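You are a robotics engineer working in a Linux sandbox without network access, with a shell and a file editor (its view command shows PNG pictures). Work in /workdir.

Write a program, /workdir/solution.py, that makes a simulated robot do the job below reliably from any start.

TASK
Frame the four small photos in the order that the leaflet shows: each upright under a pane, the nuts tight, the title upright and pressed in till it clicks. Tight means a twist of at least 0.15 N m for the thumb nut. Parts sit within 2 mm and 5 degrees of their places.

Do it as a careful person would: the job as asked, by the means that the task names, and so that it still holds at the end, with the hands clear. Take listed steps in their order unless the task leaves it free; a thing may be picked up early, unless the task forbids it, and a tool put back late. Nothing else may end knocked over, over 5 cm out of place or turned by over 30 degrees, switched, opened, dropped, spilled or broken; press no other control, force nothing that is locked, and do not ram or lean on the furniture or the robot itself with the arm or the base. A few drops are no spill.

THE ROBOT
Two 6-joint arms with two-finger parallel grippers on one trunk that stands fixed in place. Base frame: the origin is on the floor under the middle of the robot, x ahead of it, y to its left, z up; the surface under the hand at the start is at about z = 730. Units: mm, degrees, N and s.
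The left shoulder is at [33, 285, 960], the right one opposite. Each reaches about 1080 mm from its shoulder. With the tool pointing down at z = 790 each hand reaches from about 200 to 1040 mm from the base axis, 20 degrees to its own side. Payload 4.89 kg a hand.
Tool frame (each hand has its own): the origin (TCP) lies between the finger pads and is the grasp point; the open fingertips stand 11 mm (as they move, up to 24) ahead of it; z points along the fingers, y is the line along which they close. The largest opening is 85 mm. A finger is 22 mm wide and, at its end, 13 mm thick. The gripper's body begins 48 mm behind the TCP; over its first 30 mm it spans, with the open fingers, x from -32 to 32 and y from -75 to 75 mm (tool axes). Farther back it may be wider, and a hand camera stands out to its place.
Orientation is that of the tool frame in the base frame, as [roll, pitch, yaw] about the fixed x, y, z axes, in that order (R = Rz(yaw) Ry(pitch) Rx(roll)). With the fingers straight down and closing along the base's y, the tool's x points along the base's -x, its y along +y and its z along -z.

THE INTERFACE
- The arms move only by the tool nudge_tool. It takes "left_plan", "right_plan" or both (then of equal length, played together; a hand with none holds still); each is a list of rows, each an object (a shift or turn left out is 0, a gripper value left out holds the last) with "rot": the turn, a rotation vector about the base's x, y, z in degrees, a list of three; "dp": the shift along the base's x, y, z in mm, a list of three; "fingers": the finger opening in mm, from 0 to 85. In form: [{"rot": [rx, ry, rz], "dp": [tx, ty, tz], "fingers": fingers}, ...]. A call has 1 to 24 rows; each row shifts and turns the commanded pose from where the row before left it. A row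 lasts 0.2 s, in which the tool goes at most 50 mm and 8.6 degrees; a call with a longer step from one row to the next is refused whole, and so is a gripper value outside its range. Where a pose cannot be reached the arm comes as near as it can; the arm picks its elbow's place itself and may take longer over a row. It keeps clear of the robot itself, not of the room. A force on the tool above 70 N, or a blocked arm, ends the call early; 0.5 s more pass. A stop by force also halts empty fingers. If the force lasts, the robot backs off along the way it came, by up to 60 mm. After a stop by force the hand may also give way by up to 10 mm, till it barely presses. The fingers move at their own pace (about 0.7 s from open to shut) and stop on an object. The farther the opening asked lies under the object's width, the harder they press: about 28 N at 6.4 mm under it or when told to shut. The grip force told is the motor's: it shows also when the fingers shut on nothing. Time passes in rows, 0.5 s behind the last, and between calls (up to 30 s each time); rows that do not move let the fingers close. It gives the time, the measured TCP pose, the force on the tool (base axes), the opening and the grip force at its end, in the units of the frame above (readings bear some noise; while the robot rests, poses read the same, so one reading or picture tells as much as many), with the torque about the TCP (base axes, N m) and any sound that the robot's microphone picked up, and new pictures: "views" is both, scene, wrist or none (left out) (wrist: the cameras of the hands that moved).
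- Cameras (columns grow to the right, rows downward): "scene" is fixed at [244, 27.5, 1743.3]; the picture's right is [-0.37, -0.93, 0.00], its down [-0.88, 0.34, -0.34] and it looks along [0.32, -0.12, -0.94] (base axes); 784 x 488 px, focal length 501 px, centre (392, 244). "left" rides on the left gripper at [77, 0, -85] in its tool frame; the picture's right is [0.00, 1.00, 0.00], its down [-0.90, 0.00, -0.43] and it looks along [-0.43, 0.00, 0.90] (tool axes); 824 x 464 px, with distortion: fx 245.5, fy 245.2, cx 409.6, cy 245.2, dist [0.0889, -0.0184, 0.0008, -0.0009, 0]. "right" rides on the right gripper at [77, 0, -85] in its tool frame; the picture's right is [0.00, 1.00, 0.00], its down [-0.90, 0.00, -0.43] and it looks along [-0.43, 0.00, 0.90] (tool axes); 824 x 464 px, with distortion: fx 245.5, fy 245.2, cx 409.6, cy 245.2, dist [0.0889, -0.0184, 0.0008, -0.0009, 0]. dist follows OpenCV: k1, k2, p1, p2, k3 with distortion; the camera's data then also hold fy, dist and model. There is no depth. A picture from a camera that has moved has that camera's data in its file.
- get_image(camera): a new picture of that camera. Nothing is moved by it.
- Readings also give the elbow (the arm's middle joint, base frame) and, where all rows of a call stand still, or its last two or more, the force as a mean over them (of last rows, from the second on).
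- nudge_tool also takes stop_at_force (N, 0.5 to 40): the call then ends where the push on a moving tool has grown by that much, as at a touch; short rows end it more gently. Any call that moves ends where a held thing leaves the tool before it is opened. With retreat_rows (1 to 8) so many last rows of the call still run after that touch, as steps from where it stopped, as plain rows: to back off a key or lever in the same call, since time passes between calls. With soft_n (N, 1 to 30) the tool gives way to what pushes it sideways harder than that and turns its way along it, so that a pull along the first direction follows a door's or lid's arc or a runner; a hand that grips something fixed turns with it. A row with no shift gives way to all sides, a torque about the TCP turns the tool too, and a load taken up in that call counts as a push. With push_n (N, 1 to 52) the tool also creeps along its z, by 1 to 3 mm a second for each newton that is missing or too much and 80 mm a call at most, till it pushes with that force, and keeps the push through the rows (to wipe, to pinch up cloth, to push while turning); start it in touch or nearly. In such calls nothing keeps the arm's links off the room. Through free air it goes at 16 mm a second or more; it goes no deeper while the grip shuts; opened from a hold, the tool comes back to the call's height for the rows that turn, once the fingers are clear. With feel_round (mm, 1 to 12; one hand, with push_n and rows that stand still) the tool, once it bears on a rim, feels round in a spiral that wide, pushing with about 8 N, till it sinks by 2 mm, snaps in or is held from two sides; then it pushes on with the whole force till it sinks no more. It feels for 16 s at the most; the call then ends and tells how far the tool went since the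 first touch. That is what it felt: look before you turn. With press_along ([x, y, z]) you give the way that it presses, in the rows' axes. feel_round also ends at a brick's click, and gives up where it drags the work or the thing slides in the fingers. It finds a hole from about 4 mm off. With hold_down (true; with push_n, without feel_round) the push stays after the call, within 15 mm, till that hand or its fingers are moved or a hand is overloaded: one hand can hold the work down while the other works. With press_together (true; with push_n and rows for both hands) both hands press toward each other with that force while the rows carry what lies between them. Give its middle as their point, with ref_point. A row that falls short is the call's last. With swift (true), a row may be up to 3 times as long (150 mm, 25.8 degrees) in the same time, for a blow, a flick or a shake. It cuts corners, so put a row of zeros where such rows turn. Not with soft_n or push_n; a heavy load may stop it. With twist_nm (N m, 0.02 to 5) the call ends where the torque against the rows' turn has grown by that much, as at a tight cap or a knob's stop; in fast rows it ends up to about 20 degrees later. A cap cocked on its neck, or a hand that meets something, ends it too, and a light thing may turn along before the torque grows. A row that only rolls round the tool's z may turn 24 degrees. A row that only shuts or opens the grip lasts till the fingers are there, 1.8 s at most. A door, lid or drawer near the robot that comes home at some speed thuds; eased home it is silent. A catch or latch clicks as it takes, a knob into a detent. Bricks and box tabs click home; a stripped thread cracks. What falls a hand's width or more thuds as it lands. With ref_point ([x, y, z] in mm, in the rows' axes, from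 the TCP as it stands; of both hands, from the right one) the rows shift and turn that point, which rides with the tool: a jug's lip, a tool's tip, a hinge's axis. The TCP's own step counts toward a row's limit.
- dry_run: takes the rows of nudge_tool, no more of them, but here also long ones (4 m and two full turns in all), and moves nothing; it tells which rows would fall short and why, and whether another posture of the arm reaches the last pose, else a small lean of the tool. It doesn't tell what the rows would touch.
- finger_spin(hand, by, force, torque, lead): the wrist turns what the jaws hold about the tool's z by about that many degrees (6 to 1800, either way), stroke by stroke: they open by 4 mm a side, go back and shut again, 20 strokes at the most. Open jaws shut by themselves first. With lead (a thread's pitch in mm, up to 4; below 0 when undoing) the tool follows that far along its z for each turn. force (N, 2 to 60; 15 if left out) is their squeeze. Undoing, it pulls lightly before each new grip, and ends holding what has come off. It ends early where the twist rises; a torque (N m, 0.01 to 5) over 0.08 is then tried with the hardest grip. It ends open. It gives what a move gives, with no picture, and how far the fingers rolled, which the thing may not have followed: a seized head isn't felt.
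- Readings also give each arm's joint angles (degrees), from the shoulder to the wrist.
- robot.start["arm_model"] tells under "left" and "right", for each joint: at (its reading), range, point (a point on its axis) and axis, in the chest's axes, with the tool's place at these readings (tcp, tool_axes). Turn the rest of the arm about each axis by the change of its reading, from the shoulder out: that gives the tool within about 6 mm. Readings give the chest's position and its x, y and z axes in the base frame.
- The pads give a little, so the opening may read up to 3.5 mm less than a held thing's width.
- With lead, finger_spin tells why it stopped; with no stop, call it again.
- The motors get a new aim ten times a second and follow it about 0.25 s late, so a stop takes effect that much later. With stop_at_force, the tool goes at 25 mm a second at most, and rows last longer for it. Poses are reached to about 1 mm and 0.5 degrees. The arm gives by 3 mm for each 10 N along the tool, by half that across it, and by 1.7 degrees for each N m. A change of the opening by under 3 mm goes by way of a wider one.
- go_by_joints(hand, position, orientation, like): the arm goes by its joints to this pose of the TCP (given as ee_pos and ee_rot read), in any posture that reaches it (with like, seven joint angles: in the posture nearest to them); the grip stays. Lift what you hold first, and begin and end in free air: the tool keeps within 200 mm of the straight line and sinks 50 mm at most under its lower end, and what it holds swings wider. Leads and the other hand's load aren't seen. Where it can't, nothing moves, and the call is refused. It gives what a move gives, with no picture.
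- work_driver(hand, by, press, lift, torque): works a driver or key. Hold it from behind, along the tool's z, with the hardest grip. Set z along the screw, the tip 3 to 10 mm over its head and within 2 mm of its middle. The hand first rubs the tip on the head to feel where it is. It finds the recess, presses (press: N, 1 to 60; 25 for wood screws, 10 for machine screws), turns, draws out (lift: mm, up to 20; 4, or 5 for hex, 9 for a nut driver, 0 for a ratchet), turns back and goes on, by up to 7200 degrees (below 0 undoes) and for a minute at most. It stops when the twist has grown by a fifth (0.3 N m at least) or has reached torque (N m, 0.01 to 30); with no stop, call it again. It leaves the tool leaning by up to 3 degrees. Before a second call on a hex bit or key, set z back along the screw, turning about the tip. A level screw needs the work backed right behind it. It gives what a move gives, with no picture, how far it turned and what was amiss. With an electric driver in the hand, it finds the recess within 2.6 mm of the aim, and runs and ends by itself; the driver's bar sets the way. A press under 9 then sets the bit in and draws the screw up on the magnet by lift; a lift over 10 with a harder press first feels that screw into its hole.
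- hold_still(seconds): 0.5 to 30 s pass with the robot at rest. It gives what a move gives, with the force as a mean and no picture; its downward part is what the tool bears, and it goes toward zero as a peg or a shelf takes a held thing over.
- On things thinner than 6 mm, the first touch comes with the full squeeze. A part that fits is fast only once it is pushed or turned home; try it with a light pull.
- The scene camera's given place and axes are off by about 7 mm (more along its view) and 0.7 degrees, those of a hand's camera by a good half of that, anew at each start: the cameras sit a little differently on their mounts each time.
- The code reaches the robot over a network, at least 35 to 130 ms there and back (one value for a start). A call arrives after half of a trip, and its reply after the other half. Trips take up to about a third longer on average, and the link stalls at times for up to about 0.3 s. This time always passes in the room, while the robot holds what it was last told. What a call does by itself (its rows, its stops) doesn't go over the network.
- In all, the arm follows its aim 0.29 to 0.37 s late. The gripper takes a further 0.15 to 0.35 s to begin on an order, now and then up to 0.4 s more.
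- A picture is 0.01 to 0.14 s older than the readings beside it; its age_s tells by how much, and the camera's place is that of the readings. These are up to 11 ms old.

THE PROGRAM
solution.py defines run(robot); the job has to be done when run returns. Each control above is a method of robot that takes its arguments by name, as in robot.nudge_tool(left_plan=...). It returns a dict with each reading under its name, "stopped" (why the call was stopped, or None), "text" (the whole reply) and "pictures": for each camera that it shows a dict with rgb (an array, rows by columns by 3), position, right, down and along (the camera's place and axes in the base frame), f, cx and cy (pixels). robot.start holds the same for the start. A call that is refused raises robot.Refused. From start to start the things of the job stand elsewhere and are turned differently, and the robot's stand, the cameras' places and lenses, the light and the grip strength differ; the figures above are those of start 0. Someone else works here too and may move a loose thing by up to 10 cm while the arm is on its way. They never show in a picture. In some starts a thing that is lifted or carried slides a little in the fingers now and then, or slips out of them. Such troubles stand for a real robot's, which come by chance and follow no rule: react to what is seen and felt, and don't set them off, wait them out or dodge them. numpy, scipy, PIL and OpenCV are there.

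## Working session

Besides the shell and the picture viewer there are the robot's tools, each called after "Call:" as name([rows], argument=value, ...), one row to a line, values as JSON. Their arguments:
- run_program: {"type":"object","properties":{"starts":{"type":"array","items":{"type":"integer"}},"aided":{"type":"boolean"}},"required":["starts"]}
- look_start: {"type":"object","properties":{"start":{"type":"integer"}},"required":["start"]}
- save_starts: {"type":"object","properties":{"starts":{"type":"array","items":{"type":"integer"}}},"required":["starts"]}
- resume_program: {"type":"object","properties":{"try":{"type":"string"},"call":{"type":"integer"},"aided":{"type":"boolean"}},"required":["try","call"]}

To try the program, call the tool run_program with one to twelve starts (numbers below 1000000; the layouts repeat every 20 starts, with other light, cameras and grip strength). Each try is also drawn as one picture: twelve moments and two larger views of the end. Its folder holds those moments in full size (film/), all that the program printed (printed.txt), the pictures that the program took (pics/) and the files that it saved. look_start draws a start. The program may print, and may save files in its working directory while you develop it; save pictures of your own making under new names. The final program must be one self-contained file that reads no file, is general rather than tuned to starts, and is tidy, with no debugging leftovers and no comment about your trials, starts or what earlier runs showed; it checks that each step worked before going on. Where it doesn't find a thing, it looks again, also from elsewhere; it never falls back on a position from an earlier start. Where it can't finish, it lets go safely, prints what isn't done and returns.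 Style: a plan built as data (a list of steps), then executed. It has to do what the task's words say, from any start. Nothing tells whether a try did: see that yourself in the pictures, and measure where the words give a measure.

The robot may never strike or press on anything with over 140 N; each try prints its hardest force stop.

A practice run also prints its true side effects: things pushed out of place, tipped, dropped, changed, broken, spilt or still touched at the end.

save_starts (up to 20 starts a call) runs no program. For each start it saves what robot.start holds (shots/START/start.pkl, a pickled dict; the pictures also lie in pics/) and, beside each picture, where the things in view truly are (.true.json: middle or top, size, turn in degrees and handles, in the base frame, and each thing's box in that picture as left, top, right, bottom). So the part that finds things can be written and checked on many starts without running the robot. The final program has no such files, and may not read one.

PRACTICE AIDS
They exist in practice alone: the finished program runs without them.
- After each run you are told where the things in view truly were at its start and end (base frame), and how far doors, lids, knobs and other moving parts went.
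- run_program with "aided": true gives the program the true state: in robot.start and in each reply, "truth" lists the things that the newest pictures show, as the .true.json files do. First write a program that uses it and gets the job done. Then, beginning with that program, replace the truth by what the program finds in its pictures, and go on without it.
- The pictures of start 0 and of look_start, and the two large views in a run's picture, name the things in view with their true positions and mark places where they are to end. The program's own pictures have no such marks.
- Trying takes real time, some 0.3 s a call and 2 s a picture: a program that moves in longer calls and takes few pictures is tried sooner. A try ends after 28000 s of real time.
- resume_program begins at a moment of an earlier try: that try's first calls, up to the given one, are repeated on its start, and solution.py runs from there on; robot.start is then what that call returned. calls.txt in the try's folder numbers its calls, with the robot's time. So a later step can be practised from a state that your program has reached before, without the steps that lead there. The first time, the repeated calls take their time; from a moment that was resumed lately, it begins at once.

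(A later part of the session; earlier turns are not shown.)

```bash
cd /workdir; cat dev/act.py
```

```text
# ---------------------------------------------------------------- an arm

class Mishap(Exception):
    """A step went otherwise than planned and has to be taken again."""


class Arm:
    def __init__(self, robot, name):
        self.robot, self.name = robot, name
        self.side = 1 if name == 'left' else -1
        self.axis = np.array([60, 420 * self.side])
        self.mount = MOUNT
        self.part = self.held = None
        self.read(robot.start)
        self.take_aim()

    def read(self, reply):
        R = Rotation.from_euler('xyz', reply[self.name + '_ee_rot'], degrees=True).as_matrix()
        self.hand = pose(reply[self.name + '_ee_pos'], R) @ TURNED_OVER
        self.opening = reply[self.name + '_width']
        self.heard = str(reply.get('heard') or '')
        return reply.get('stopped')

    def take_aim(self):
        """The commanded pose is not told: it is tracked as aim, a running mean of the poses reached."""
        self.aim, self.arrivals = self.hand.copy(), 1

    def nudge(self, rows, **options):
        return self.read(self.robot.nudge_tool(**{self.name + '_plan': rows}, **options))

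    def look(self):
        picture = self.robot.get_image(camera=self.name)['pictures'][self.name]
        return View(picture, self.hand @ TURNED_OVER, self.mount, self.opening)

    def joints(self, hand):
        """The angles of the first and the last joint at a pose."""
        x, y = hand[:2, 3] - self.axis
        first = np.degrees(np.arctan2(-self.side * y, x) - np.arcsin(134 / max(np.hypot(x, y), 134)))
        return first, wrap(first + self.side * yaw_of(hand))

    def spare_reach(self, hand):
        wrist = carry(hand, (0, 0, 242))
        reach = np.hypot(100 + np.sqrt(max(817 ** 2 - (wrist[2] - 960) ** 2, 0)), 134)
        return reach - norm(wrist[:2] - self.axis)

    def reaches(self, hand):
        return self.spare_reach(raised(hand, 40)) > 3 and abs(self.joints(hand)[1]) < 168

    def nearest(self, hand):
        """The pose drawn in, if need be, to where the arm reaches it."""
        inward = self.axis - hand[:2, 3]
        pull = max(0, 5 - self.spare_reach(hand)) * inward / norm(inward)
        first, last = self.joints(pose(hand[:3, 3] + (*pull, 0), hand[:3, :3]))
        return shifted(hand, np.r_[pull, 0, 0, 0, self.side * (np.clip(last, -170, 170) - last)])

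    def rows_to(self, goal, pace):
        """Rows along a straight line that turn the way that keeps the last joint within its range."""
        ends = []
        for T in self.aim, goal:
            first, last = self.joints(T)
            lean = Rotation.from_matrix(T[:3, :3] @ turn(0, 0, -yaw_of(T))).as_rotvec(degrees=True)
            ends.append(np.r_[T[:3, 3], lean[:2], self.side * (last - first)])
        change = ends[1] - ends[0]
        count = int(max(norm(change[:3]) / pace, norm(change[3:]) / 8)) + 1
        turns = [turn(*v[3:5], 0) @ turn(0, 0, v[5]) for v in np.linspace(*ends, count + 1)]
        return [{'dp': (change[:3] / count).tolist(),
                 'rot': Rotation.from_matrix(b @ a.T).as_rotvec(degrees=True).tolist()}
                for a, b in zip(turns, turns[1:])]

    def move(self, goal, pace=40, guard=None, opening=None):
        """Goes straight to goal. With a guard it stops at a touch of that force, and tells whether it did."""
        rows = self.rows_to(goal, pace) + ([] if guard else [{'dp': [0, 0, 0]}])
        if opening is not None:
            rows[0]['fingers'] = opening
        options = {'stop_at_force': guard} if guard else {}
        for first in range(0, len(rows), 24):
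            stopped = self.nudge(rows[first:first + 24], **options)
            if stopped and guard and 'as was asked' in stopped:
                line = goal[:3, 3] - self.aim[:3, 3]
                gone = line * ((self.hand - self.aim)[:3, 3] @ line) / (line @ line)
                self.aim = pose(self.aim[:3, 3] + gone, goal[:3, :3])
                return True
            if stopped:
                self.take_aim()
                raise Mishap(stopped)
        miss = (self.hand - goal)[:3, 3]
        if norm(miss) > 8:
            self.take_aim()
            raise Mishap('the arm fell short')
        self.arrivals += 1
        self.aim = pose(goal[:3, 3] + miss * (0 if guard else max(1 / self.arrivals, 0.2)), goal[:3, :3])
        return False

    def settle(self, goal, yaw_slack):
        """Goes to goal and takes up the play in the wrist. Gives the aim that holds the hand there."""
        aim = goal
        for _ in range(5):
            self.move(aim)
            error = Rotation.from_matrix(goal[:3, :3] @ self.hand[:3, :3].T).as_rotvec(degrees=True)
            if abs(error[2]) < yaw_slack and norm(error[:2]) < 0.7:
                break
            aim = shifted(aim, np.r_[0, 0, 0, error])
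        return pose(goal[:3, 3], self.aim[:3, :3])

    def fingers(self, opening):
        self.nudge([{'fingers': opening}])

    def push(self, force, feel=None):
        """Presses down with a force, feeling round for the way in if asked to."""
        self.nudge([{'dp': [0, 0, 0]}] * 3, push_n=force, **({'feel_round': feel} if feel else {}))
        self.take_aim()

    def spin(self, degrees, torque):
        stopped = self.read(self.robot.finger_spin(hand=self.name, by=degrees, lead=THREAD_PITCH, torque=torque))
        self.take_aim()
        return stopped


# ---------------------------------------------------------------- the job

# How each kind is gripped: its width there, the openings to come and to let go with, the height of
# the fingertips over its underside, and the hand's place along its x and turn about its z.
Grip = namedtuple('Grip', 'width come leave tips x yaw')
GRIPS = {'photo': Grip(50, 61, 56, -1.5, 0, 0), 'pane': Grip(50, 61, 56, -0.5, 0, 0),
         'front': Grip(30, 44, 38, 2, 0, 0), 'back': Grip(21, 36, 30, 12, -14, 0),
         'title': Grip(16, 32, 26, 7, 0, 90), 'nut': Grip(22, 33, 30, 2, 0, 0)}

THREAD_PITCH = 1.0
TIGHT = 0.15
TRIES = 10

Step = namedtuple('Step', 'action part base place')


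class Part:
    def __init__(self, name):
        self.name = name
        self.kind = next(kind for kind in SIZE if kind in name)
        self.grip = GRIPS[self.kind]
        self.height = SIZE[self.kind][2]
        self.pose = None
        self.lost = True
        self.mounted = False
        self.false_leads = []

    def holds(self):
        """The poses in which a hand may grip the part, in the part's frame."""
        z = self.grip.tips + tip(self.grip.width) - self.height / 2
        turns = range(0, 360, 15 if self.kind == 'nut' else 180)
        return [flat(self.grip.x, 0, z, self.grip.yaw + a) for a in turns]

    def alike(self, T):
        """The poses that are as good as T."""
        return [T @ flat(0, 0, 0, a) for a in range(0, 360, {'nut': 15, 'pane': 180}.get(self.kind, 360))]


def box_distance(points, T, size):
    """How far each point lies outside a rectangle on the table; below zero inside it."""
    d = np.abs(carry(inv(levelled(T)), points)[:, :2]) - np.array(size[:2]) / 2
    return norm(np.maximum(d, 0), axis=1) + np.minimum(d.max(1), 0)


def grid(xs, ys):
    return np.array([(x, y, 0) for x in xs for y in ys], float)


class Job:
    def __init__(self, robot, plan):
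        self.plan = plan
        self.arms = [Arm(robot, 'left'), Arm(robot, 'right')]
        self.parts = {step.part: Part(step.part) for step in plan if step.part}
        self.front, self.back = self.parts['front'], self.parts['back']
        self.tray = flat(650, 0, 740)

    # ------------------------------------------------------------ getting about

    def clear_height(self, arm):
        """The hand's height at which its fingers and its load pass over the studs."""
        below = 25 if arm.part is None else max(25, arm.part.height / 2 - arm.held[2, 3])
        return self.tray[2, 3] + 46 + below

    def rise(self, arm, opening=None):
        lift = self.clear_height(arm) - arm.aim[2, 3]
        if lift > 3:
            arm.move(arm.nearest(raised(arm.aim, lift)), pace=20)
        if opening is not None and abs(arm.opening - opening) > 3:
            arm.fingers(opening)

    def park(self, arm):
        home = flat(450, 520 * arm.side, 1000)
        if apart(arm.aim, home) > 20:
            self.rise(arm)
            arm.move(arm.nearest(raised(arm.aim, max(0, 900 - arm.aim[2, 3]))))
            arm.move(home)

    def travel(self, arm, hand, opening=None):
        """Takes the hand over everything to above a pose, with the other arm out of the way."""
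        self.park(self.arms[arm is self.arms[0]])
        self.rise(arm)
        arm.move(arm.nearest(raised(hand, max(0, self.clear_height(arm) - hand[2, 3]))), opening=opening)

    def nearer_arm(self, T):
        return max(self.arms, key=lambda arm: arm.spare_reach(levelled(T)))

    def overlook(self, arm, x, y, yaw=0):
        """A wide view of the place x, y on the parts board."""
        self.travel(arm, self.tray @ flat(min(x + 20, 200), y, 240, yaw), opening=85)
        return arm.look()

    # ------------------------------------------------------------ finding things

    def sightings(self, views, part):
        """Where the pictures may show a part, the likeliest first."""
        found = []
        height = self.tray[2, 3] + part.height / 2 + (10 if part.kind in ('photo', 'pane', 'front') else 0)
        for view in views:
            middle = carry(view.tool, (0, 0, 0))
            for rough, score in candidates(view, part.kind, (*middle[:2], height), (230, 300)):
                T, quality = (rough, score) if part.kind == 'nut' else self.appraise(view, part, rough)
                if quality > 0.5 and self.plausible(view, part, T):
                    found.append((quality, T))
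        return [T for _, T in sorted(found, key=lambda f: -f[0])]

    def appraise(self, view, part, rough):
        """Fits a part to a rough pose, either way round, and rates the likeness from 0 to 1."""
        turns = [rough, rough @ HALF_TURN] if part.kind == 'back' else [rough]
        fits = [fit([view], part.kind, T, (20, 20, 3, 0.01, 0.01, 9)) for T in turns]
        T, agreement, in_sight = max(fits, key=lambda f: f[1])
        T, likeness = self.upright([view], part, T)
        if part.kind == 'title':
            likeness = 0.75 + 0.25 * likeness
        return T, agreement * min(1, in_sight / 0.7) * likeness

    def upright(self, views, part, T):
        """The pose turned to match the part's face, and how well the face matches."""
        if part.kind == 'pane':
            pictured = max(photo_likeness(views[-1], U, name) for name in PHOTOS for U in (T, T @ HALF_TURN))
            return T, float(pictured < 0.88)
        if part.kind == 'photo':
            rate = lambda U: 4 * max(photo_likeness(v, U, part.name) for v in views) - 3
        elif part.kind == 'title':
            rate = lambda U: min(1, max(title_likeness(v, U) for v in views) / 0.75)
        else:
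            return T, 1.0
        return max(((U, rate(U)) for U in (T, T @ HALF_TURN)), key=lambda f: f[1])

    def plausible(self, view, part, T):
        """Not a drawing on the leaflet, not a thing of another job, and not a part known already."""
        x, y, _ = carry(inv(self.tray), T[:3, 3])
        if part is not self.front and not (-260 < x < 330 and abs(y) < TRAY_SIZE[1] / 2 + 100):
            return False
        if part is not self.front and x > TRAY_SIZE[0] / 2 + 20:
            around = view.rectify(T, np.array(SIZE[part.kind][:2]) / 2 + 15, 2.0)[0]
            if np.median(yellowness(around)) < np.median(yellowness(view.rgb[:280:8, ::8])) - 0.15:
                return False
        for other in self.parts.values():
            if other is not part and not other.lost and other.kind not in ('front', 'back'):
                if box_distance(T[None, :3, 3], other.pose, SIZE[other.kind])[0] < 2:
                    if other.kind == part.kind or part.kind == 'nut' or other.mounted:
                        return False
        return sum(apart(T, lead) < 12 for lead in part.false_leads) < 2

    def search(self, part):
        """Looks for a part round its last place, and then all over the table."""
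        spots = [(x, y) for y in (0, 250, -250) for x in (-50, 190)]
        if part.pose is not None:
            x, y, _ = carry(inv(self.tray), part.pose[:3, 3])
            spots.sort(key=lambda s: np.hypot(s[0] - x, s[1] - y))
            spots = [(x, y), (x + 70, y), (x - 70, y)] + spots
        for yaw in 0, 40, -40:
            for x, y in spots:
                arm = self.nearer_arm(self.tray @ flat(x, y, 0))
                found = self.sightings([self.overlook(arm, x, y, yaw)], part)
                if found:
                    part.pose, part.lost = found[0], False
                    return
            part.false_leads.clear()
        raise Mishap(f'the {part.name} is nowhere to be seen')

    def inspect(self, arm, part, yaw):
        """Measures a part from close by, in two views. Tells whether it is there."""
        big = part.kind in ('front', 'back')
        above = flat(*part.pose[:3, 3], yaw)
        aside = np.sign(carry(inv(above), (*arm.axis, 0))[1])
        views = []
        for offset in [(15, 40 * aside, 130), (15, 0, 100)] if big else [(5, 50 * aside, 80), (0, 0, 55)]:
            self.travel(arm, above @ pose(offset), opening=85)
            views.append(arm.look())
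        if part.kind == 'nut':
            near = [T for T, score in candidates(views[1], 'nut', part.pose[:3, 3], (40, 40))
                    if score > 0.5 and apart(T, part.pose) < 16]
            T, agreement, in_sight = fit_nut(views, near[0] if near else part.pose)
        else:
            fits = [fit(views, part.kind, raised(part.pose, dz), LEVEL if big else ANYHOW, (12, 7, 4, 2.5))
                    for dz in (0, -8, 8)]
            T, agreement, in_sight = max(fits, key=lambda f: f[1])
        T, likeness = self.upright(views, part, T)
        if agreement < 0.65 or in_sight < 0.5 or likeness < 0.6:
            part.false_leads.append(part.pose)
            part.lost = True
            return False
        part.pose = self.grounded(views, part, T)
        return True

    def grounded(self, views, part, T):
        """A part that lies nearly level at the height of a known support is fitted as lying on it."""
        if tilt_of(T) > (10 if part.kind == 'nut' else 4):
            return T
        heights = self.tray[2, 3] + part.height / 2 + np.array([-9, 0, 10, 14, 18, 20, 28])
        z = heights[np.argmin(abs(heights - T[2, 3]))]
        z = z if abs(z - T[2, 3]) < 3 else T[2, 3]
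        return fit(views[-1:], part.kind, flat(*T[:2, 3], z, yaw_of(T)), LYING, (4, 2.5))[0]

    def locate(self, part, arm=None):
        for _ in range(6):
            if part.lost:
                self.search(part)
            if self.inspect(arm or self.nearer_arm(part.pose), part, 0):
                return
        raise Mishap(f'the {part.name} could not be made out')
< truncated lines 323-414 >
...art held in this way to its goal, or None."""
        hands = [T @ inv(held) for T in part.alike(goal)]
        hands = [hand for hand in hands if tilt_of(hand) < 4.5 and arm.reaches(hand)]
        return min(hands, key=lambda hand: abs(yaw_of(hand)), default=None)

    def route(self, part, goal):
        """The cheapest arm and grip to take a part toward its goal, and the cost."""
        options = []
        for arm in self.arms:
            for hand, cost in self.grips(arm, part):
                there = self.placing(arm, part, inv(hand) @ part.pose, goal)
                if there is None:
                    cost += 100
                else:
                    cost += abs(yaw_of(there)) / 8 + max(0, 20 - arm.spare_reach(there)) / 4
                cost += apart(arm.aim, hand) / 100
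                options.append((cost, arm, hand))
        if not options:
            raise Mishap(f'the {part.name} lies out of reach')
        return min(options, key=lambda option: option[0])

    def resting_place(self, arm, part, goal):
        """Where to set a held part down so that either hand can take it up afresh."""
        if part is self.back:
            return flat(*(arm.hand @ arm.held)[:2, 3], self.tray[2, 3] + 9, yaw_of(arm.hand @ arm.held))
        if part is self.front:
            spots = [self.tray @ inv(pose(TRAY_FROM_FRONT)) @ flat(0, 0, 0, a) for a in (0, 180)]
        elif part.kind in ('photo', 'pane'):
            spots = [self.front.pose @ flat(7, y, 7, a) for y in (0, 72, -72) for a in (0, 180)]
        else:
            spots = [self.tray @ flat(x, y, part.height / 2, a)
                     for x in (-95, -60) for y in (0, 135, -135) for a in range(0, 360, 30)]
        options = []
        for spot in spots:
            hand = spot @ inv(arm.held)
            if tilt_of(hand) > 35:
                lean = Rotation.from_matrix(hand[:3, :3] @ turn(0, 0, -yaw_of(hand))).as_rotvec(degrees=True)
                spot = pose(spot[:3, 3], turn(lean * (35 / norm(lean) - 1)) @ spot[:3, :3])
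                hand = spot @ inv(arm.held)
            if arm.reaches(hand):
                room = self.clearance(spot[None, :3, 3], spot[2, 3] - part.height / 2 + 2, part)
                onward = any(other.reaches(levelled(spot) @ hold) and self.placing(other, part, inv(hold), goal) is not None
                             for other in self.arms for hold in part.holds()[::6 if part.kind == 'nut' else 1])
                options.append((10 * max(0, 50 - room) + 100 * (not onward) + abs(yaw_of(hand)) / 10
                                + apart(spot, goal) / 100, spot))
        return min(options, key=lambda option: option[0])[1]

    # ------------------------------------------------------------ taking up and setting down

    def holding(self, arm):
        return arm.part is not None and -5 < arm.opening - arm.part.grip.width < 4

    def check_hold(self, arm):
        if not self.holding(arm):
            raise Mishap(f'the {arm.part.name} is not in the fingers')

    def take(self, part, goal):
        """Takes a part up and lifts it. Gives the arm that holds it."""
        for _ in range(6):
            if part.lost:
                self.search(part)
            _, arm, hand = self.route(part, goal)
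            if self.inspect(arm, part, yaw_of(hand)):
                _, chosen, hand = self.route(part, goal)
                if chosen is arm:
                    break
        else:
            raise Mishap(f'the {part.name} could not be made out')
        self.travel(arm, hand)
        arm.fingers(part.grip.come)
        if arm.move(raised(hand, 10), pace=5, guard=6) or arm.move(hand, pace=2, guard=5):
            if arm.hand[2, 3] - hand[2, 3] > (5 if part.kind == 'nut' else 2.5):
                raise Mishap(f'the fingers met something beside the {part.name}')
            arm.move(raised(arm.aim, 1))
        elif part.kind == 'pane':
            for _ in range(4):
                if abs(arm.hand[2, 3] - hand[2, 3]) > 0.5:
                    arm.move(raised(hand, 1))
                    arm.move(hand)
        arm.fingers(part.grip.width - 10)
        held = inv(arm.hand) @ part.pose
        square = round(yaw_of(held) / 90) * 90
        pitch = np.degrees(np.arctan2(held[0, 2], held[2, 2]))
        arm.part, arm.held = part, pose((held[0, 3], 0, held[2, 3]), turn(0, pitch, 0) @ turn(0, 0, square))
        self.check_hold(arm)
        arm.move(raised(arm.aim, 6), pace=3)
        self.rise(arm)
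        self.check_hold(arm)
        return arm

    def check_seat(self, arm, view):
        """Measures how the held part sits in the fingers. Tells whether that is fit for mounting it."""
        part = arm.part
        freedom = (9, 9, 3, 2, 12, 3) if part.kind != 'nut' else (9, 9, 1, 12, 12, 12)
        free, agreement, _ = fit([view], part.kind, arm.hand @ arm.held, freedom, (10, 5, 2.5))
        if agreement < 0.55:
            return part.kind == 'pane'
        change = inv(arm.hand) @ free
        if tilt_of(inv(arm.held) @ change) > (9 if part.kind == 'nut' else 3.5) or norm((change - arm.held)[:3, 3]) > 3.5:
            arm.held = change
            return False
        change = inv(arm.hand) @ fit([view], part.kind, arm.hand @ arm.held, LYING, (5, 2.5))[0]
        if part is self.front:
            arm.held = change
        elif abs(change[0, 3] - arm.held[0, 3]) > 1:
            arm.held[0, 3] = change[0, 3]
        return True

    def let_go(self, arm):
        part = arm.part
        part.pose = arm.hand @ arm.held
        arm.fingers(part.grip.leave)
        arm.part = None
        self.rise(arm)

    def set_down(self, arm, spot):
        part = arm.part
        hand = spot @ inv(arm.held)
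        self.swing(arm, hand)
        self.check_hold(arm)
        lowest = np.abs(spot[2, :3]) @ SIZE[part.kind] / 2 - part.height / 2
        arm.move(raised(hand, lowest + 7), pace=5, guard=5) or arm.move(raised(hand, -4), pace=1, guard=3)
        self.let_go(arm)
        part.pose = flat(*part.pose[:2, 3], spot[2, 3], yaw_of(part.pose))

    def swing(self, arm, hand):
        """Carries the held part to above a hand pose; the long front is turned where it was taken up."""
        if arm.part is self.front and abs(wrap(yaw_of(hand) - yaw_of(arm.aim))) > 20:
            self.travel(arm, arm.aim)
            self.travel(arm, self.tray @ pose((-95, 0, 0)) @ pose(R=inv(self.tray)[:3, :3] @ hand[:3, :3]))
        self.travel(arm, hand)

    def recover(self, goal):
        """Empties the hands after a mishap."""
        for arm in self.arms:
            part = arm.part
            if self.holding(arm):
                try:
                    self.rise(arm)
                    self.set_down(arm, self.resting_place(arm, part, goal))
                except Mishap as mishap:
                    print(f'While setting the {part.name} down: {mishap}')
            if arm.part is not None:
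                self.let_go(arm)
                part.pose = flat(*part.pose[:2, 3], self.tray[2, 3] + part.height / 2, yaw_of(part.pose))
                part.lost = True
            self.rise(arm)

    def goal(self, step):
        return self.parts[step.base].pose @ pose(step.place)

    def fetch(self, step):
        """Brings a part to above its place, by way of a resting place where one grip will not do.
        Gives the arm and the hand pose in which the part would be home."""
        part, base = self.parts[step.part], self.parts[step.base]
        for _ in range(5):
            if base.lost:
                self.locate(base)
                self.bring_in_reach()
            self.choose(part, self.goal(step))
            arm = self.take(part, self.goal(step))
            hand = self.placing(arm, part, arm.held, self.goal(step))
            if hand is not None:
                self.swing(arm, hand @ pose((20 if part is self.front else 0, 0, 0)))
                self.check_hold(arm)
                view = arm.look()
                seated = self.check_seat(arm, view)
                view.hide_part(part.kind, arm.hand @ arm.held)
                T, agreement, _ = fit([view], base.kind, base.pose)
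                if agreement > 0.6:
                    base.pose = T
                else:
                    base.lost = True
                hand = self.placing(arm, part, arm.held, self.goal(step))
                if seated and not base.lost and hand is not None:
                    return arm, hand
            self.set_down(arm, self.resting_place(arm, part, self.goal(step)))
        raise Mishap(f'the {part.name} could not be brought to its place')

    def choose(self, part, goal):
        """Panes are alike and so are nuts: the name goes to the loose one that is handiest."""
        def cost(other):
            try:
                return 999 if other.lost else self.route(other, goal)[0]
            except Mishap:
                return 998

        if part.kind in ('pane', 'nut'):
            best = min((p for p in self.parts.values() if p.kind == part.kind and not p.mounted), key=cost)
            part.pose, part.lost, best.pose, best.lost = best.pose, best.lost, part.pose, part.lost

    def lower(self, arm, hand, entry, force, feel, slack):
        """Lowers the held part into its place, feeling for the way in if it stops on the rim."""
        aim = arm.settle(raised(hand, entry + 3), 0.15 if arm.part is self.front else 0.5)
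        arm.move(raised(aim, -entry - 5.5), pace=1, guard=force)
        self.check_hold(arm)
        if arm.hand[2, 3] - hand[2, 3] > slack:
            arm.push(force + 2, feel)
            self.check_hold(arm)
        if arm.hand[2, 3] - hand[2, 3] > slack:
            raise Mishap(f'the {arm.part.name} does not go in')

    def confirm(self, arm, step):
        """Looks whether a part that has been let go sits in its place."""
        part, base = self.parts[step.part], self.parts[step.base]
        self.travel(arm, raised(arm.aim, 30), opening=85)
        view = arm.look()
        if part is not self.front:
            T, agreement, _ = fit([view], base.kind, base.pose)
            base.pose = T if agreement > 0.6 else base.pose
        goal = self.goal(step)
        T, agreement, _ = fit([view], part.kind, goal, LYING, (5, 2.5))
        T, likeness = self.upright([view], part, T)
        turned = 0 if part.kind == 'nut' else abs(wrap(yaw_of(T) - yaw_of(goal)))
        if agreement < 0.55 or likeness < 0.5 or apart(T, goal) > 2 or turned > 3:
            raise Mishap(f'the {part.name} is not seen in its place')
        part.pose = T

    # ------------------------------------------------------------ the steps

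    def bring_in_reach(self, step=None):
        """Slides the back board, as little as will do, till one arm or the other reaches every stud."""
        back = self.back

        def spare(T):
            return min(max(arm.spare_reach(T @ flat(x, y, 80)) for arm in self.arms) for x, y in STUDS)

        if step is not None:
            self.locate(back)
        if self.front.mounted or spare(back.pose) > 4:
            return
        border = np.vstack([grid(np.linspace(-65, 65, 9), (-160, 160)), grid((-65, 65), np.linspace(-160, 160, 21))])
        moves = [(x, y, a) for x in range(-120, 1, 4) for y in range(-40, 41, 10) for a in range(-12, 13, 4)]
        for x, y, a in sorted(moves, key=lambda m: np.hypot(*m[:2]) + abs(m[2])):
            spot = shifted(back.pose, np.array([x, y, 0, 0, 0, a]))
            if spare(spot) > 7 and self.clearance(carry(spot, border), self.tray[2, 3] + 2, back) > 6:
                break
        else:
            raise Mishap('there is no room to bring the back board within reach')
        arm = self.take(back, spot)
        self.set_down(arm, spot)
        self.locate(back)
        if spare(back.pose) < 4:
            raise Mishap('the back board is still out of reach')

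    def lay_photo(self, step):
        arm, hand = self.fetch(step)
        self.lower(arm, hand, entry=8, force=5, feel=3, slack=2.5)
        self.let_go(arm)
        self.confirm(arm, step)

    def lay_pane(self, step):
        arm, hand = self.fetch(step)
        self.lower(arm, hand, entry=4, force=5, feel=3, slack=2)
        self.let_go(arm)

    def lay_front(self, step):
        arm, hand = self.fetch(step)
        self.lower(arm, hand, entry=19, force=7, feel=3, slack=1.5)
        self.let_go(arm)
        self.confirm(arm, step)

    def screw_nut(self, step):
        arm, hand = self.fetch(step)
        self.lower(arm, raised(hand, 5.7), entry=3.3, force=4, feel=2, slack=1.2)
        part = arm.part
        for _ in range(6):
            stopped = arm.spin(1800, 0.25)
            if stopped:
                break
        part.pose, arm.part = arm.hand @ arm.held, None
        sunk = arm.hand[2, 3] - hand[2, 3]
        self.travel(arm, flat(*arm.aim[:3, 3]))
        twist = re.search(r'([\d.]+) N m', stopped or '')
        if 'torque asked' not in (stopped or '') and not (twist and float(twist[1]) > 1.15 * TIGHT):
            raise Mishap(f'the {part.name} is not tight: {stopped}')
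        self.confirm(arm, step)

    def press_title(self, step):
        arm, hand = self.fetch(step)
        arm.move(raised(arm.settle(raised(hand, 8), 0.3), -8), pace=1, guard=3)
        clicked = bool(arm.heard)
        for force, feel in (10, 2), (25, None):
            if not clicked:
                arm.push(force, feel)
                clicked = bool(arm.heard)
        self.check_hold(arm)
        if not clicked:
            raise Mishap('the title does not click in')
        self.let_go(arm)
        self.confirm(arm, step)

    def perform(self, step):
        for _ in range(TRIES):
            try:
                step.action(self, step)
                if step.base:
                    self.parts[step.part].mounted = True
                return True
            except Mishap as mishap:
                print(f'{step.part or "survey"}: {mishap}')
                self.recover(self.goal(step) if step.base else self.tray)
        return False


def make_plan():
    """The leaflet's steps: what is done, with which part, on which other, and where its middle ends."""
    return [Step(Job.survey, None, None, None),
            Step(Job.bring_in_reach, 'back', None, None),
            *[Step(Job.lay_photo, name, 'back', (*pocket, 3)) for name, pocket in zip(PHOTOS, POCKETS)],
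            *[Step(Job.lay_pane, f'pane {i}', 'back', (*pocket, 7)) for i, pocket in enumerate(POCKETS, 1)],
            Step(Job.lay_front, 'front', 'back', (0, 0, 14)),
            *[Step(Job.screw_nut, f'nut {i}', 'front', (*stud, 10)) for i, stud in enumerate(STUDS, 1)],
            Step(Job.press_title, 'title', 'front', (*SLOT, 6))]


def run(robot):
    plan = make_plan()
    job = Job(robot, plan)
    for index, step in enumerate(plan):
        if not job.perform(step):
            print('Not done:', ', '.join(later.part for later in plan[index:] if later.part))
            break
    for arm in job.arms:
        job.park(arm)
```

```bash
cd /workdir; cat dev/hooks.py; head -c 9000 runs/010_start0/notes.txt
```

```text
# ======== development hooks ========
import pickle, traceback, time, sys
np.set_printoptions(precision=1, suppress=True, linewidth=200)
DEV = dict(truth=[], t=0, log=[], views=[], lines=[])
def note(*a):
    s = f"{DEV['t']:6.1f} " + ' '.join(str(round(float(x), 2)) if isinstance(x, (float, np.floating)) else str(x) for x in a)
    DEV['lines'].append(s)
_print = print
def print(*a):
    note('PRINT', *a); _print(round(DEV['t']), *a)
def ps(T): return f'{T[:3,3]} y{yaw_of(T):.1f} t{tilt_of(T):.1f}'
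class Spy:
    def __init__(s, r): s.r = r; s.start = r.start; s.Refused = r.Refused; s.n = 0
    def __getattr__(s, name):
        def f(**k):
            rep = getattr(s.r, name)(**k); s.n += 1
            if 't' in rep: DEV['t'] = rep['t']
            if name == 'get_image' and rep.get('truth'): DEV['truth'] = rep['truth']
            if name != 'get_image':
                h = k.get('hand') or ('left' if 'left_plan' in k else 'right')
                rows = k.get(h + '_plan', [])
                d = np.sum([r.get('dp', [0, 0, 0]) for r in rows], 0) if rows else ''
                o = {a: b for a, b in k.items() if not a.endswith('plan')}
                note('      .', s.n, h[0], name[:6], len(rows), d, [r['fingers'] for r in rows if 'fingers' in r], o or '', '->', np.array(rep[h+'_ee_pos']), np.array(rep[h+'_ee_rot']), 'F', np.array(rep[h+'_wrist_force']), 'w', rep[h+'_width'],
                     (rep.get('stopped') or '')[:(12 if 'as was asked' in (rep.get('stopped') or '') else 300)], 'HEARD ' + str(rep['heard']) if rep.get('heard') else '', rep.get('fingers rolled', ''))
            return rep
        return f
def true_err(kind, T):
    ts = [t for t in DEV['truth'] if kind in t['name'] and 'parts board' not in t['name']]
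    if not ts: return ''
    t = min(ts, key=lambda t: norm(np.array(t['centre']) - T[:3, 3])); c = np.array(t['centre'])
    if kind == 'back': c[2] -= 9.5
    return f"err {T[:3,3]-c} yaw {wrap(yaw_of(T)-t['yaw']-90):.1f} truetilt {t['tilt']}"
def wrapm(cls, name, after):
    f = getattr(cls, name)
    def g(*a, **k):
        r = f(*a, **k); after(r, *a, **k); return r
    setattr(cls, name, g)
def _look(r, arm):
    DEV['views'].append(dict(h=arm.name, hand=arm.hand.copy(), mount=arm.mount.copy(), opening=arm.opening, held=None if arm.part is None else (arm.part.name, arm.held.copy()), truth=DEV['truth'], t=DEV['t'], focal=r.focal, centre=r.centre, dist=r.dist))
    note('    look', len(DEV['views']) - 1)
wrapm(Arm, 'look', _look)
_fit = fit
def fit(views, kind, guess, *a):
    r = _fit(views, kind, guess, *a)
    who = sys._getframe(1).f_code.co_name
    if who in ('fetch', 'confirm', 'check_seat', 'grounded', 'inspect'):
        note('    fit', who, kind, ps(r[0]), 'moved', (r[0] - guess)[:3, 3], 'agree', r[1], 'sight', r[2], true_err(kind, r[0]))
    return r
_fit_nut = fit_nut
def fit_nut(*a):
    r = _fit_nut(*a); note('    fit_nut', ps(r[0]), r[1], r[2], true_err('nut', r[0])); return r
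_cal = calibrate
def calibrate(*a):
    r = _cal(*a); note('  calibrate', (r[0] - MOUNT)[:3, 3], ps(r[1]), r[2], true_err('front', r[1])); return r
wrapm(Job, 'inspect', lambda r, j, arm, part, yaw: note('  inspect', part.name, arm.name, r, ps(part.pose)))
wrapm(Job, 'search', lambda r, j, part: note('  search', part.name, ps(part.pose), true_err(part.kind, part.pose)))
wrapm(Job, 'take', lambda r, j, part, goal: note('  took', part.name, r.name, 'held', ps(r.held)))
wrapm(Job, 'check_seat', lambda r, j, arm, v: note('  seat', r, ps(arm.held)))
wrapm(Job, 'set_down', lambda r, j, arm, spot: note('  set down', ps(spot)))
wrapm(Job, 'fetch', lambda r, j, step: note('  fetched; home hand', ps(r[1])))
_push = Arm.push
def push(arm, force, feel=None):
    DEV.setdefault('feels', []).append(arm.part.name if arm.part else '-'); return _push(arm, force, feel)
Arm.push = push
_perform = Job.perform
def perform(j, step):
    note('STEP', step.part)
    if step.part in SKIP: return True
    r = _perform(j, step)
    if step.part is None:
        for p in j.parts.values(): note('  survey', p.name, 'LOST' if p.lost else ps(p.pose) + ' ' + true_err(p.kind, p.pose))
    return r
Job.perform = perform
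if QUICK:
    _spin = Arm.spin
    def spin(arm, degrees, torque):
        _spin(arm, 300, torque); return 'torque asked'
    Arm.spin = spin
_run = run
def run(robot):
    t0 = time.process_time()
    try:
        _run(Spy(robot))
    except Exception:
        print(traceback.format_exc())
    print('end; feels', DEV.get('feels'), 'cpu', round(time.process_time() - t0), 'pics', len(DEV['views']))
    open('notes.txt', 'w').write('\n'.join(DEV['lines']) + '\n')
    pickle.dump(DEV['views'], open('views.pkl', 'wb'))
   0.0 STEP None
   1.2       . 1 r nudge_ 2 [0. 0. 0.] []  -> [ 592.4 -233.7 1047.9] [-180.    0.  180.] F [ 0.4  0.4 -0.1] w 85.3   
   4.0       . 2 r nudge_ 10 [-142.4 -286.3  -47.9] []  -> [ 451.6 -520.9 1000.1] [179.9   0.  180. ] F [-0.5  0.1  0.4] w 85.3   
   6.0       . 3 l nudge_ 6 [   9.9 -174.3  -23. ] [85]  -> [620.9  -0.4 980.5] [-180.    0.  180.] F [0.9 0.1 0.3] w 85.3   
   6.0     look 0
   6.0   search front [525.4 -49.9 760.1] y-0.2 t0.0 err [-4.6  0.1  6.1] yaw -0.2 truetilt 0
  12.0       . 5 l nudge_ 6 [-45.1 180.3   4.9] [85]  -> [574.9 184.1 983.7] [-179.9    0.   180. ] F [0.6 0.2 0.8] w 85.3   
  12.0     look 1
  14.3       . 7 l nudge_ 7 [ -69.8 -161.3  -96.5] []  -> [508.3  18.5 887.7] [-180.    0.  180.] F [-1.   0.3 -0.1] w 85.3   
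  14.3     look 2
  17.2       . 9 l nudge_ 10 [ 19.3 -69.6  -7.9] []  -> [524.3 -50.8 878.9] [ 179.8   -9.9 -110. ] F [-0.4  0.2 -0.6] w 85.3   
  17.2     look 3
  20.8       . 11 l nudge_ 13 [  5.2 -79.8 -13.8] []  -> [ 528.7 -129.3  866.7] [164.5 -14.8 161.9] F [-1.2 -0.4  0.8] w 85.3   
  20.8     look 4
  24.3       . 13 l nudge_ 13 [-4.7 79.9 13.9] []  -> [524.3 -51.7 880. ] [180.  -10.1  70. ] F [-0.1  0.3 -0.3] w 85.3   
  24.3     look 5
  24.3   calibrate [-3.5 -2.5  7.1] [530.  -50.  752.3] y-0.0 t0.0 0.97 err [-0.   0.  -1.7] yaw -0.0 truetilt 0
  28.9       . 15 l nudge_ 15 [  4.8   0.3 -69.1] [0]  -> [529.1 -51.3 813.4] [ 179.8   -0.1 -179.9] F [ 0.2 -0.4 -0.1] w 0.0   
  30.8       . 16 l nudge_ 6 [  0.2   0.3 -22. ] [] {'stop_at_force': 3} -> [528.5 -48.8 790.8] [ 179.8   -0.1 -179.9] F [ 0.4 -0.2 -0.5] w 0.0   
  34.2       . 17 l nudge_ 21 [  0.   0. -16.] [] {'stop_at_force': 3} -> [528.3 -50.4 782.9] [ 179.8   -0.1 -179.9] F [-0.5  0.2 -0.4] w 0.0 stopped in r  
  35.6       . 18 l nudge_ 3 [ 0.   0.  28.1] []  -> [528.1 -50.4 812.9] [ 179.8   -0.1 -179.9] F [ 0.1 -0.1 -0.4] w 0.0   
  37.5       . 19 l nudge_ 1 [0 0 0] [85]  -> [528.1 -50.4 812.8] [ 179.8   -0.1 -179.9] F [ 0.6 -1.4  0.2] w 84.7   
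  37.5   calibrate [-3.6 -2.6  5.6] [530.  -50.1 753.8] y0.1 t0.0 0.97 err [-0.  -0.1 -0.2] yaw 0.1 truetilt 0
  41.1       . 20 l nudge_ 12 [295.1 250.4 167.4] [85]  -> [821.7 201.7 977.2] [ 179.8   -0.2 -179.9] F [ 0.6  0.1 -0.7] w 84.7   
  41.1     look 6
  42.5       . 22 l nudge_ 2 [0. 0. 0.] []  -> [821.7 201.5 977.5] [ 179.8   -0.1 -179.9] F [-1.2  0.4  0. ] w 84.7   
  46.0       . 23 l nudge_ 14 [-373.6  319.2   21.7] []  -> [448.9 521.4 998.3] [-180.    -0.1 -180. ] F [-1.   0.2  0.8] w 84.7   
  48.4       . 24 r nudge_ 8 [129.4 240.2 -21.3] [85]  -> [ 578.6 -284.   981.3] [-180.    0.  180.] F [ 0.2 -0.1  0.9] w 85.3   
  48.4     look 7
  50.7       . 26 r nudge_ 7 [-69.7 161.  -97.6] []  -> [ 511.5 -120.5  881.6] [-180.    0.  180.] F [-1.7 -0.4  0.4] w 85.3   
  50.7     look 8
  53.6       . 28 r nudge_ 10 [19.7 70.1 -8. ] []  -> [531.6 -49.  872.8] [-180.    -9.8  110. ] F [-0.2 -0.3  0.6] w 85.3   
  53.6     look 9
  57.1       . 30 r nudge_ 13 [  4.7  79.8 -13.8] []  -> [536.1  29.  858.6] [-164.6  -15.  -162.1] F [0.2 0.1 0.1] w 85.3   
  57.1     look 10
  60.7       . 32 r nudge_ 13 [ -5.2 -79.8  14.2] []  -> [531.4 -51.8 872.7] [179.8  -9.9 -69.9] F [ 0.8 -0.2  0.3] w 85.3   
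  60.7     look 11
  60.7   calibrate [ 0.2 -2.9 -8.2] [529.9 -50.1 753.8] y-0.0 t0.0 0.98 err [-0.1 -0.1 -0.2] yaw -0.0 truetilt 0
  65.0       . 34 r nudge_ 15 [ 295.  -249.3  105.2] [85]  -> [ 827.3 -303.7  976.8] [-179.8    0.  -180. ] F [-0.3 -0.7 -0.3] w 85.3   
  65.0     look 12
  65.0   survey back [707.7 -49.5 746.5] y-0.0 t0.0 err [ 0.7  0.5 -1. ] yaw -0.0 truetilt 0
  65.0   survey spring photo [623.4 283.8 754.2] y3.9 t0.0 err [-1.6 -1.2  3.2] yaw -0.1 truetilt 0
  65.0   survey summer photo [514.7 189.5 754. ] y1.2 t0.0 err [-0.3 -0.5  3. ] yaw 0.2 truetilt 0
  65.0   survey fall photo [623.4 189.6 754.1] y-2.2 t0.0 err [-1.6 -0.4  3.1] yaw -0.2 truetilt 0
  65.0   survey winter photo [514.8 284.1 752.6] y-4.8 t0.0 err [-0.2 -0.9  1.6] yaw 0.2 truetilt 0
  65.0   survey pane 1 [ 514.5 -289.9  753.8] y-0.9 t0.0 err [-0.5  0.1  2.8] yaw 0.1 truetilt 0
  65.0   survey pane 2 [ 624.1 -289.8  751.4] y2.8 t0.0 err [-0.9  0.2  0.4] yaw -0.2 truetilt 0
  65.0   survey pane 3 [ 626.1 -385.9  747.1] y0.3 t0.0 err [ 1.1 -0.9 -3.9] yaw -0.7 truetilt 0
  65.0   survey pane 4 [ 514.9 -383.7  751.4] y-2.9 t0.0 err [-0.1  1.3  0.4] yaw 0.1 truetilt 0
  65.0   survey front [529.9 -50.1 753.8] y-0.0 t0.0 err [-0.1 -0.1 -0.2] yaw -0.0 truetilt 0
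  65.0   survey nut 1 [ 805.3 -529.7  743.8] y0.0 t0.0 err [ 108.3 -685.7   -0.2] yaw -19.0 truetilt 0
  65.0   survey nut 2 [696.9 250.1 743.8] y0.0 t0.0 err [-2.1 -0.9 -0.2] yaw -135.0 truetilt 0
  65.0   survey nut 3 [ 733.3 -249.7  743.8] y0.0 t0.0 err [  36.3 -405.7   -0.2] yaw -19.0 truetilt 0
  65.0   survey nut 4 [694.9 156.1 743.8] y0.0 t0.0 err [-2.1  0.1 -0.2] yaw -19.0 truetilt 0
  65.0   survey title [ 724.7 -264.   744.1] y-31.8 t0.0 err [-0.3  0.  -0.9] yaw 0.2 truetilt 0
  65.0 STEP back
  97.4       . 36 r nudge_ 8 [-103.   211.  -101.9] [85]  -> [722.8 -88.8 875.1] [-179.8    0.1 -179.9] F [-0.4  0.1 -0.3] w 85.3   
  97.4     look 13
  99.0       . 38 r nudge_ 3 [ -0.   39.9 -29.7] [85]  -> [722.4 -49.5 843.1] [-179.8    0.  -179.9] F [0.3 0.7 0.4] w 85.3   
  99.0     look 14
  99.0     fit inspect back [707.  -50.2 747.1] y-0.0 t0.0 moved [-0.7 -0.6  0.6] agree 0.69 sight 0.96 err [-0.  -0.2 -0.4] yaw -0.0 truetilt 0
  99.0     fit inspect back [707.  -50.2 747.1] y-0.0 t0.0 moved [-0.7 -0.6  8.6] agree 0.69 sight 0.96 err [-0.  -0.2 -0.4] yaw -0.0 truetilt 0
  99.0     fit inspect back [707.  -50.2 747.1] y-0.0 t0.0 moved [-0.7 -0.6 -7.4] agree 0.69 sight 0.96 err [-0.  -0.2 -0.4] yaw -0.0 truetilt 0
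  99.0     fit grounded back [706.7 -50.3 747.8] y-0.1 t0.0 moved [-0.3 -0.1 -0. ] agree 0.64 sight 0.92 err [-0.3 -0.3  0.3] yaw -0.1 truetilt 0
  99.0   inspect back right True [706.7 -50.3 747.8] y-0.1 t0.0
  99.0 STEP spring photo
 100.9       . 40 r nudge_ 3 [ 0.   0.  54.2] []  -> [722.3 -49.  900. ] [-179.8    0.1 -179.9] F [-0.3 -0.4  0.4] w 85.3   
 104.7       . 41 r nudge_ 15 [-272.6 -470.6  100. ] []  -> [ 450.5 -520.5 1001.1] [-179.9    0.1 -179.9] F [0.2 0.3 0.2] w 85.3   
 107.2       . 42 l nudge_ 9 [ 175.2 -186.3 -165.5] [85]  -> [625.1 333.3 831.4] [ 179.8   -0.1 -176.3] F [-1.   0.4  0.2] w 84.7   
 107.2     look 15
 108.7       . 44 l nudge_ 3 [ -1.6 -50.1 -23.8] [85]  -> [623.6 284.2 809.1] [ 179.8   -0.1 -176.3] F [-0.5  0.1 -0.1] w 84.7   
 108.7     look 16
 108.7     fit inspect photo [625.4 284.5 750.7] y4.2 t0.2 moved [ 2.   0.8 -3.4] agree 1.0 sight 0.99 err [ 0.4 -0.5 -0.3] yaw 0.2 truetilt 0
 108.7     fit inspect photo [625.4 284.5 750.7] y4.2 t0.2 moved [2.  0.8 4.6] agree 1.0 sight 0.99 err [ 0.4 -0.5 -0.3] yaw 0.2 truetilt 0
 108.7     fit inspect photo [625.4 284.5 750.7] y4.2 t0.2 moved [  2.    0.8 -11.4] agree 1.0 sight 0.99 err [ 0.4 -0.5 -0.3] yaw 0.2 truetilt 0
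 108.7     fit grounded photo [625.4 284.5 750.8] y4.2 t0.0 moved [ 0. -0. -0.] agree 1.0 sight 1.0 err [ 0.4 -0.5 -0.2] yaw 0.2 truetilt 0
 108.7   inspect spring photo left True [625.4 284.5 750.8] y4.2 t0.0
 110.3       . 46 l nudge_ 2 [2.  0.7 0.1] []  -> [626.  284.5 810.5] [ 179.8   -0.1 -175.8] F [0.2 0.  0. ] w 84.7   
 111.7       . 47 l nudge_ 1 [0 0 0] [61]  -> [625.9 284.5 810.5] [ 179.8   -0.1 -175.8] F [ 1.   0.5 -0.8] w 60.8   
 113.8       . 48 l nudge_ 7 [ -0.1   0.  -31.7] [] {'stop_at_force': 6} -> [625.8 284.7 779. ] [ 179.8   -0.1 -175.8] F [-0.6  0.  -0.2] w 60.8   
 115.8       . 49 l nudge_ 6 [  0.   0. -10.] [] {'stop_at_force': 5} -> [626.1 284.5 769.1] [ 179.8   -0.1 -175.8] F [ 0.6 -0.9  0.9] w 60.8   
 117.1       . 50 l nudge_ 1 [0 0 0] [40]  -> [626.1 284.5 769.3] [ 179.8   -0.1 -175.8] F [ 0.  -0.2  0.3] w 50.0   
 118.7       . 51 l nudge_ 4 [0. 0. 6.] []  -> [626.  284.3 775. ] [ 179.8   -0.1 -175.8] F [-0.4 -0.1 -0.3] w 50.0   
 120.0       . 52 l nudge_ 3 [ 0.   0.  35.4] []  -> [625.4 283.6 810.6] [ 179.8   -0.1 -175.8] F [ 0.4 -0.5  0.3] w 50.0   
 120.0   took spring photo left held [ -0.7   0.  -18.5] y0.0 t0.1
 122.4       . 53 l nudge_ 8 [  89.2 -226.6   -0.2] []  -> [715.6  56.2 808.5] [-179.8    0.1  179.8] F [-0.3  0.7  0.2] w 50.0   
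 122.4     look 17
 122.4     fit check_seat photo [714.4  55.6 790.5] y-0.2 t1.9 moved [-0.5 -0.6  0.5] agree 1.0 sight 0.69 err [-0.6 -0.4 -0.5] yaw -0.2 truetilt 2
 122.4     fit check_seat photo [714.6  55.5 790. ] y-0.1 t0.3 moved [-0.3 -0.7  0. ] agree 0.85 sight 0.7 err [-0.4 -0.5 -1. ] yaw -0.1 truetilt 2
 122.4   seat True [ -0.7   0.  -18.5] y0.0 t0.1
 122.4     fit fetch back [707.4 -50.5 747.8] y0.0 t0.0 moved [ 0.6 -0.2  0. ] agree 0.55 sight 0.63 err [ 0.4 -0.5  0.3] yaw 0.0 truetilt 0
 124.6       . 55 l nudge_ 6 [-177.2  -35.5    0.3] []  -> [535.2  23.4 811.2] [180.   -0.2 179.8] F [ 0.1  1.3 -0.1] w 50.0   
 126.3       . 56 l nudge_ 5 [  0.5  -0.3 -23.8] [] {'stop_at_force': 5} -> [537.2  20.6 786.9] [180.   -0.
```

```bash
cd /workdir; sed -n 318,420p dev/act.py
```

```text
            if part.lost:
                self.search(part)
            if self.inspect(arm or self.nearer_arm(part.pose), part, 0):
                return
        raise Mishap(f'the {part.name} could not be made out')

    # ------------------------------------------------------------ the survey

    def learn_camera(self, arm):
        """Works out how the arm's camera sits on its hand, from views of the front."""
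        s = arm.side
        F = flat(*self.front.pose[:3, 3])
        self.travel(arm, F @ flat(50, 230 * s, 225), opening=85)
        views = [arm.look()]
        for offset, yaw, lean in (((-20, 70 * s, 128), 0, (0, 0)), ((0, 0, 120), 70 * s, (0, 10)),
                                  ((5, -80 * s, 106), -20 * s, (15 * s, 15)), ((0, 0, 120), -110 * s, (0, 10))):
            self.travel(arm, F @ flat(*offset, yaw) @ pose(R=turn(*lean, 0)))
            views.append(arm.look())
        first = arm is self.arms[0]
        arm.mount, self.front.pose, agreement = calibrate(views, self.front.pose, 99 if first else 0.1)
        if agreement < 0.8:
            arm.mount = MOUNT
            raise Mishap('the views of the front do not agree')
        if first:
            top = self.feel_height(arm, raised(self.front.pose, 5))
            arm.mount, self.front.pose, _ = calibrate(views, raised(self.front.pose, top - 5 - self.front.pose[2, 3]), 0.1)
            facing = self.front.pose if abs(yaw_of(self.front.pose)) < 90 else self.front.pose @ HALF_TURN
            self.tray = facing @ pose(TRAY_FROM_FRONT)
        return views[0]

    def feel_height(self, arm, T):
        """The height of the surface near T, felt with the shut fingertips."""
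        hand = flat(*T[:2, 3], T[2, 3] + tip(0))
        self.travel(arm, hand, opening=0)
        arm.move(raised(hand, 8), pace=4, guard=3) or arm.move(raised(hand, -8), pace=0.8, guard=3)
        height = arm.hand[2, 3] - tip(0)
        self.rise(arm, 85)
        return height

    def survey(self, step):
        views = []
        for arm in self.arms:
            if self.front.lost:
                self.search(self.front)
            self.front.lost = True
            views.append(self.learn_camera(arm))
            self.front.lost = False
            views.append(self.overlook(arm, 190, 250 * arm.side))
        for part in self.parts.values():
            if part.lost:
                for T in self.sightings(views, part)[:1]:
                    part.pose, part.lost = T, False

    # ------------------------------------------------------------ choosing grips and ways

    def obstacles(self, but):
        """Pose, size and top of everything that stands on the table."""
        level = self.tray[2, 3]
        found = [(self.tray, TRAY_SIZE, level)]
        found += [(self.tray @ flat(x, y, 0), BAR_SIZE, level + 10) for x, y in BARS]
        found += [(self.tray @ flat(x, y, 0), STAND_SIZE, level + 10) for x, y in STANDS]
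        for part in self.parts.values():
            if part is not but and not part.lost and not part.mounted:
                top = part.pose[2, 3] + np.abs(part.pose[2, :3]) @ SIZE[part.kind] / 2
                found.append((part.pose, SIZE[part.kind], top + (10 if part is self.back and self.front.mounted else 0)))
        return found

    def clearance(self, points, above, but):
        """How far points keep from whatever reaches higher than the given height."""
        return min([box_distance(points, T, size).min() for T, size, top in self.obstacles(but) if top > above] + [99])

    def grips(self, arm, part):
        """The hand poses in which an arm can take up a part, each with a cost."""
        T, leaning = levelled(part.pose), tilt_of(part.pose) > 4
        holds = [T @ hold for hold in part.holds()]
        if part.kind == 'nut' and leaning:
            T = flat(*T[:3, 3], np.degrees(np.arctan2(*part.pose[1::-1, 2])))
            out = 4 if tilt_of(part.pose) < 70 else 0
            holds = [T @ flat(out, 0, tip(22) - 4, a) for a in (0, 180)]
        elif part.kind == 'nut':
            holds = [flat(*T[:3, 3]) @ hold for hold in part.holds()]
        across = part.grip.come / 2 + np.array([0, 6, 12])
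        fingers = grid((-11, 0, 11), np.r_[across, -across])
        for hand in holds:
            room = self.clearance(carry(hand, fingers), part.pose[2, 3] - part.height / 2 + 3, part)
            cost = 30 * max(0, 4 - room) + abs(yaw_of(hand)) / 10
            outward = (hand[:2, 3] - arm.axis) / norm(hand[:2, 3] - arm.axis)
            for lean in 0, 8, 16, 24:
                tips = carry(hand, (0, 0, -tip(part.grip.width)))
                R = turn(lean * outward[1], -lean * outward[0], 0)
                leaned = pose(tips + R @ (hand[:3, 3] - tips) + (0, 0, lean / 8), R @ hand[:3, :3])
                if arm.reaches(leaned):
                    yield leaned, cost + 20 * lean
                    break

    def placing(self, arm, part, held, goal):
        """The best hand pose that brings a part held in this way to its goal, or None."""
        hands = [T @ inv(held) for T in part.alike(goal)]
        hands = [hand for hand in hands if tilt_of(hand) < 4.5 and arm.reaches(hand)]
        return min(hands, key=lambda hand: abs(yaw_of(hand)), default=None)

    def route(self, part, goal):
        """The cheapest arm and grip to take a part toward its goal, and the cost."""
```

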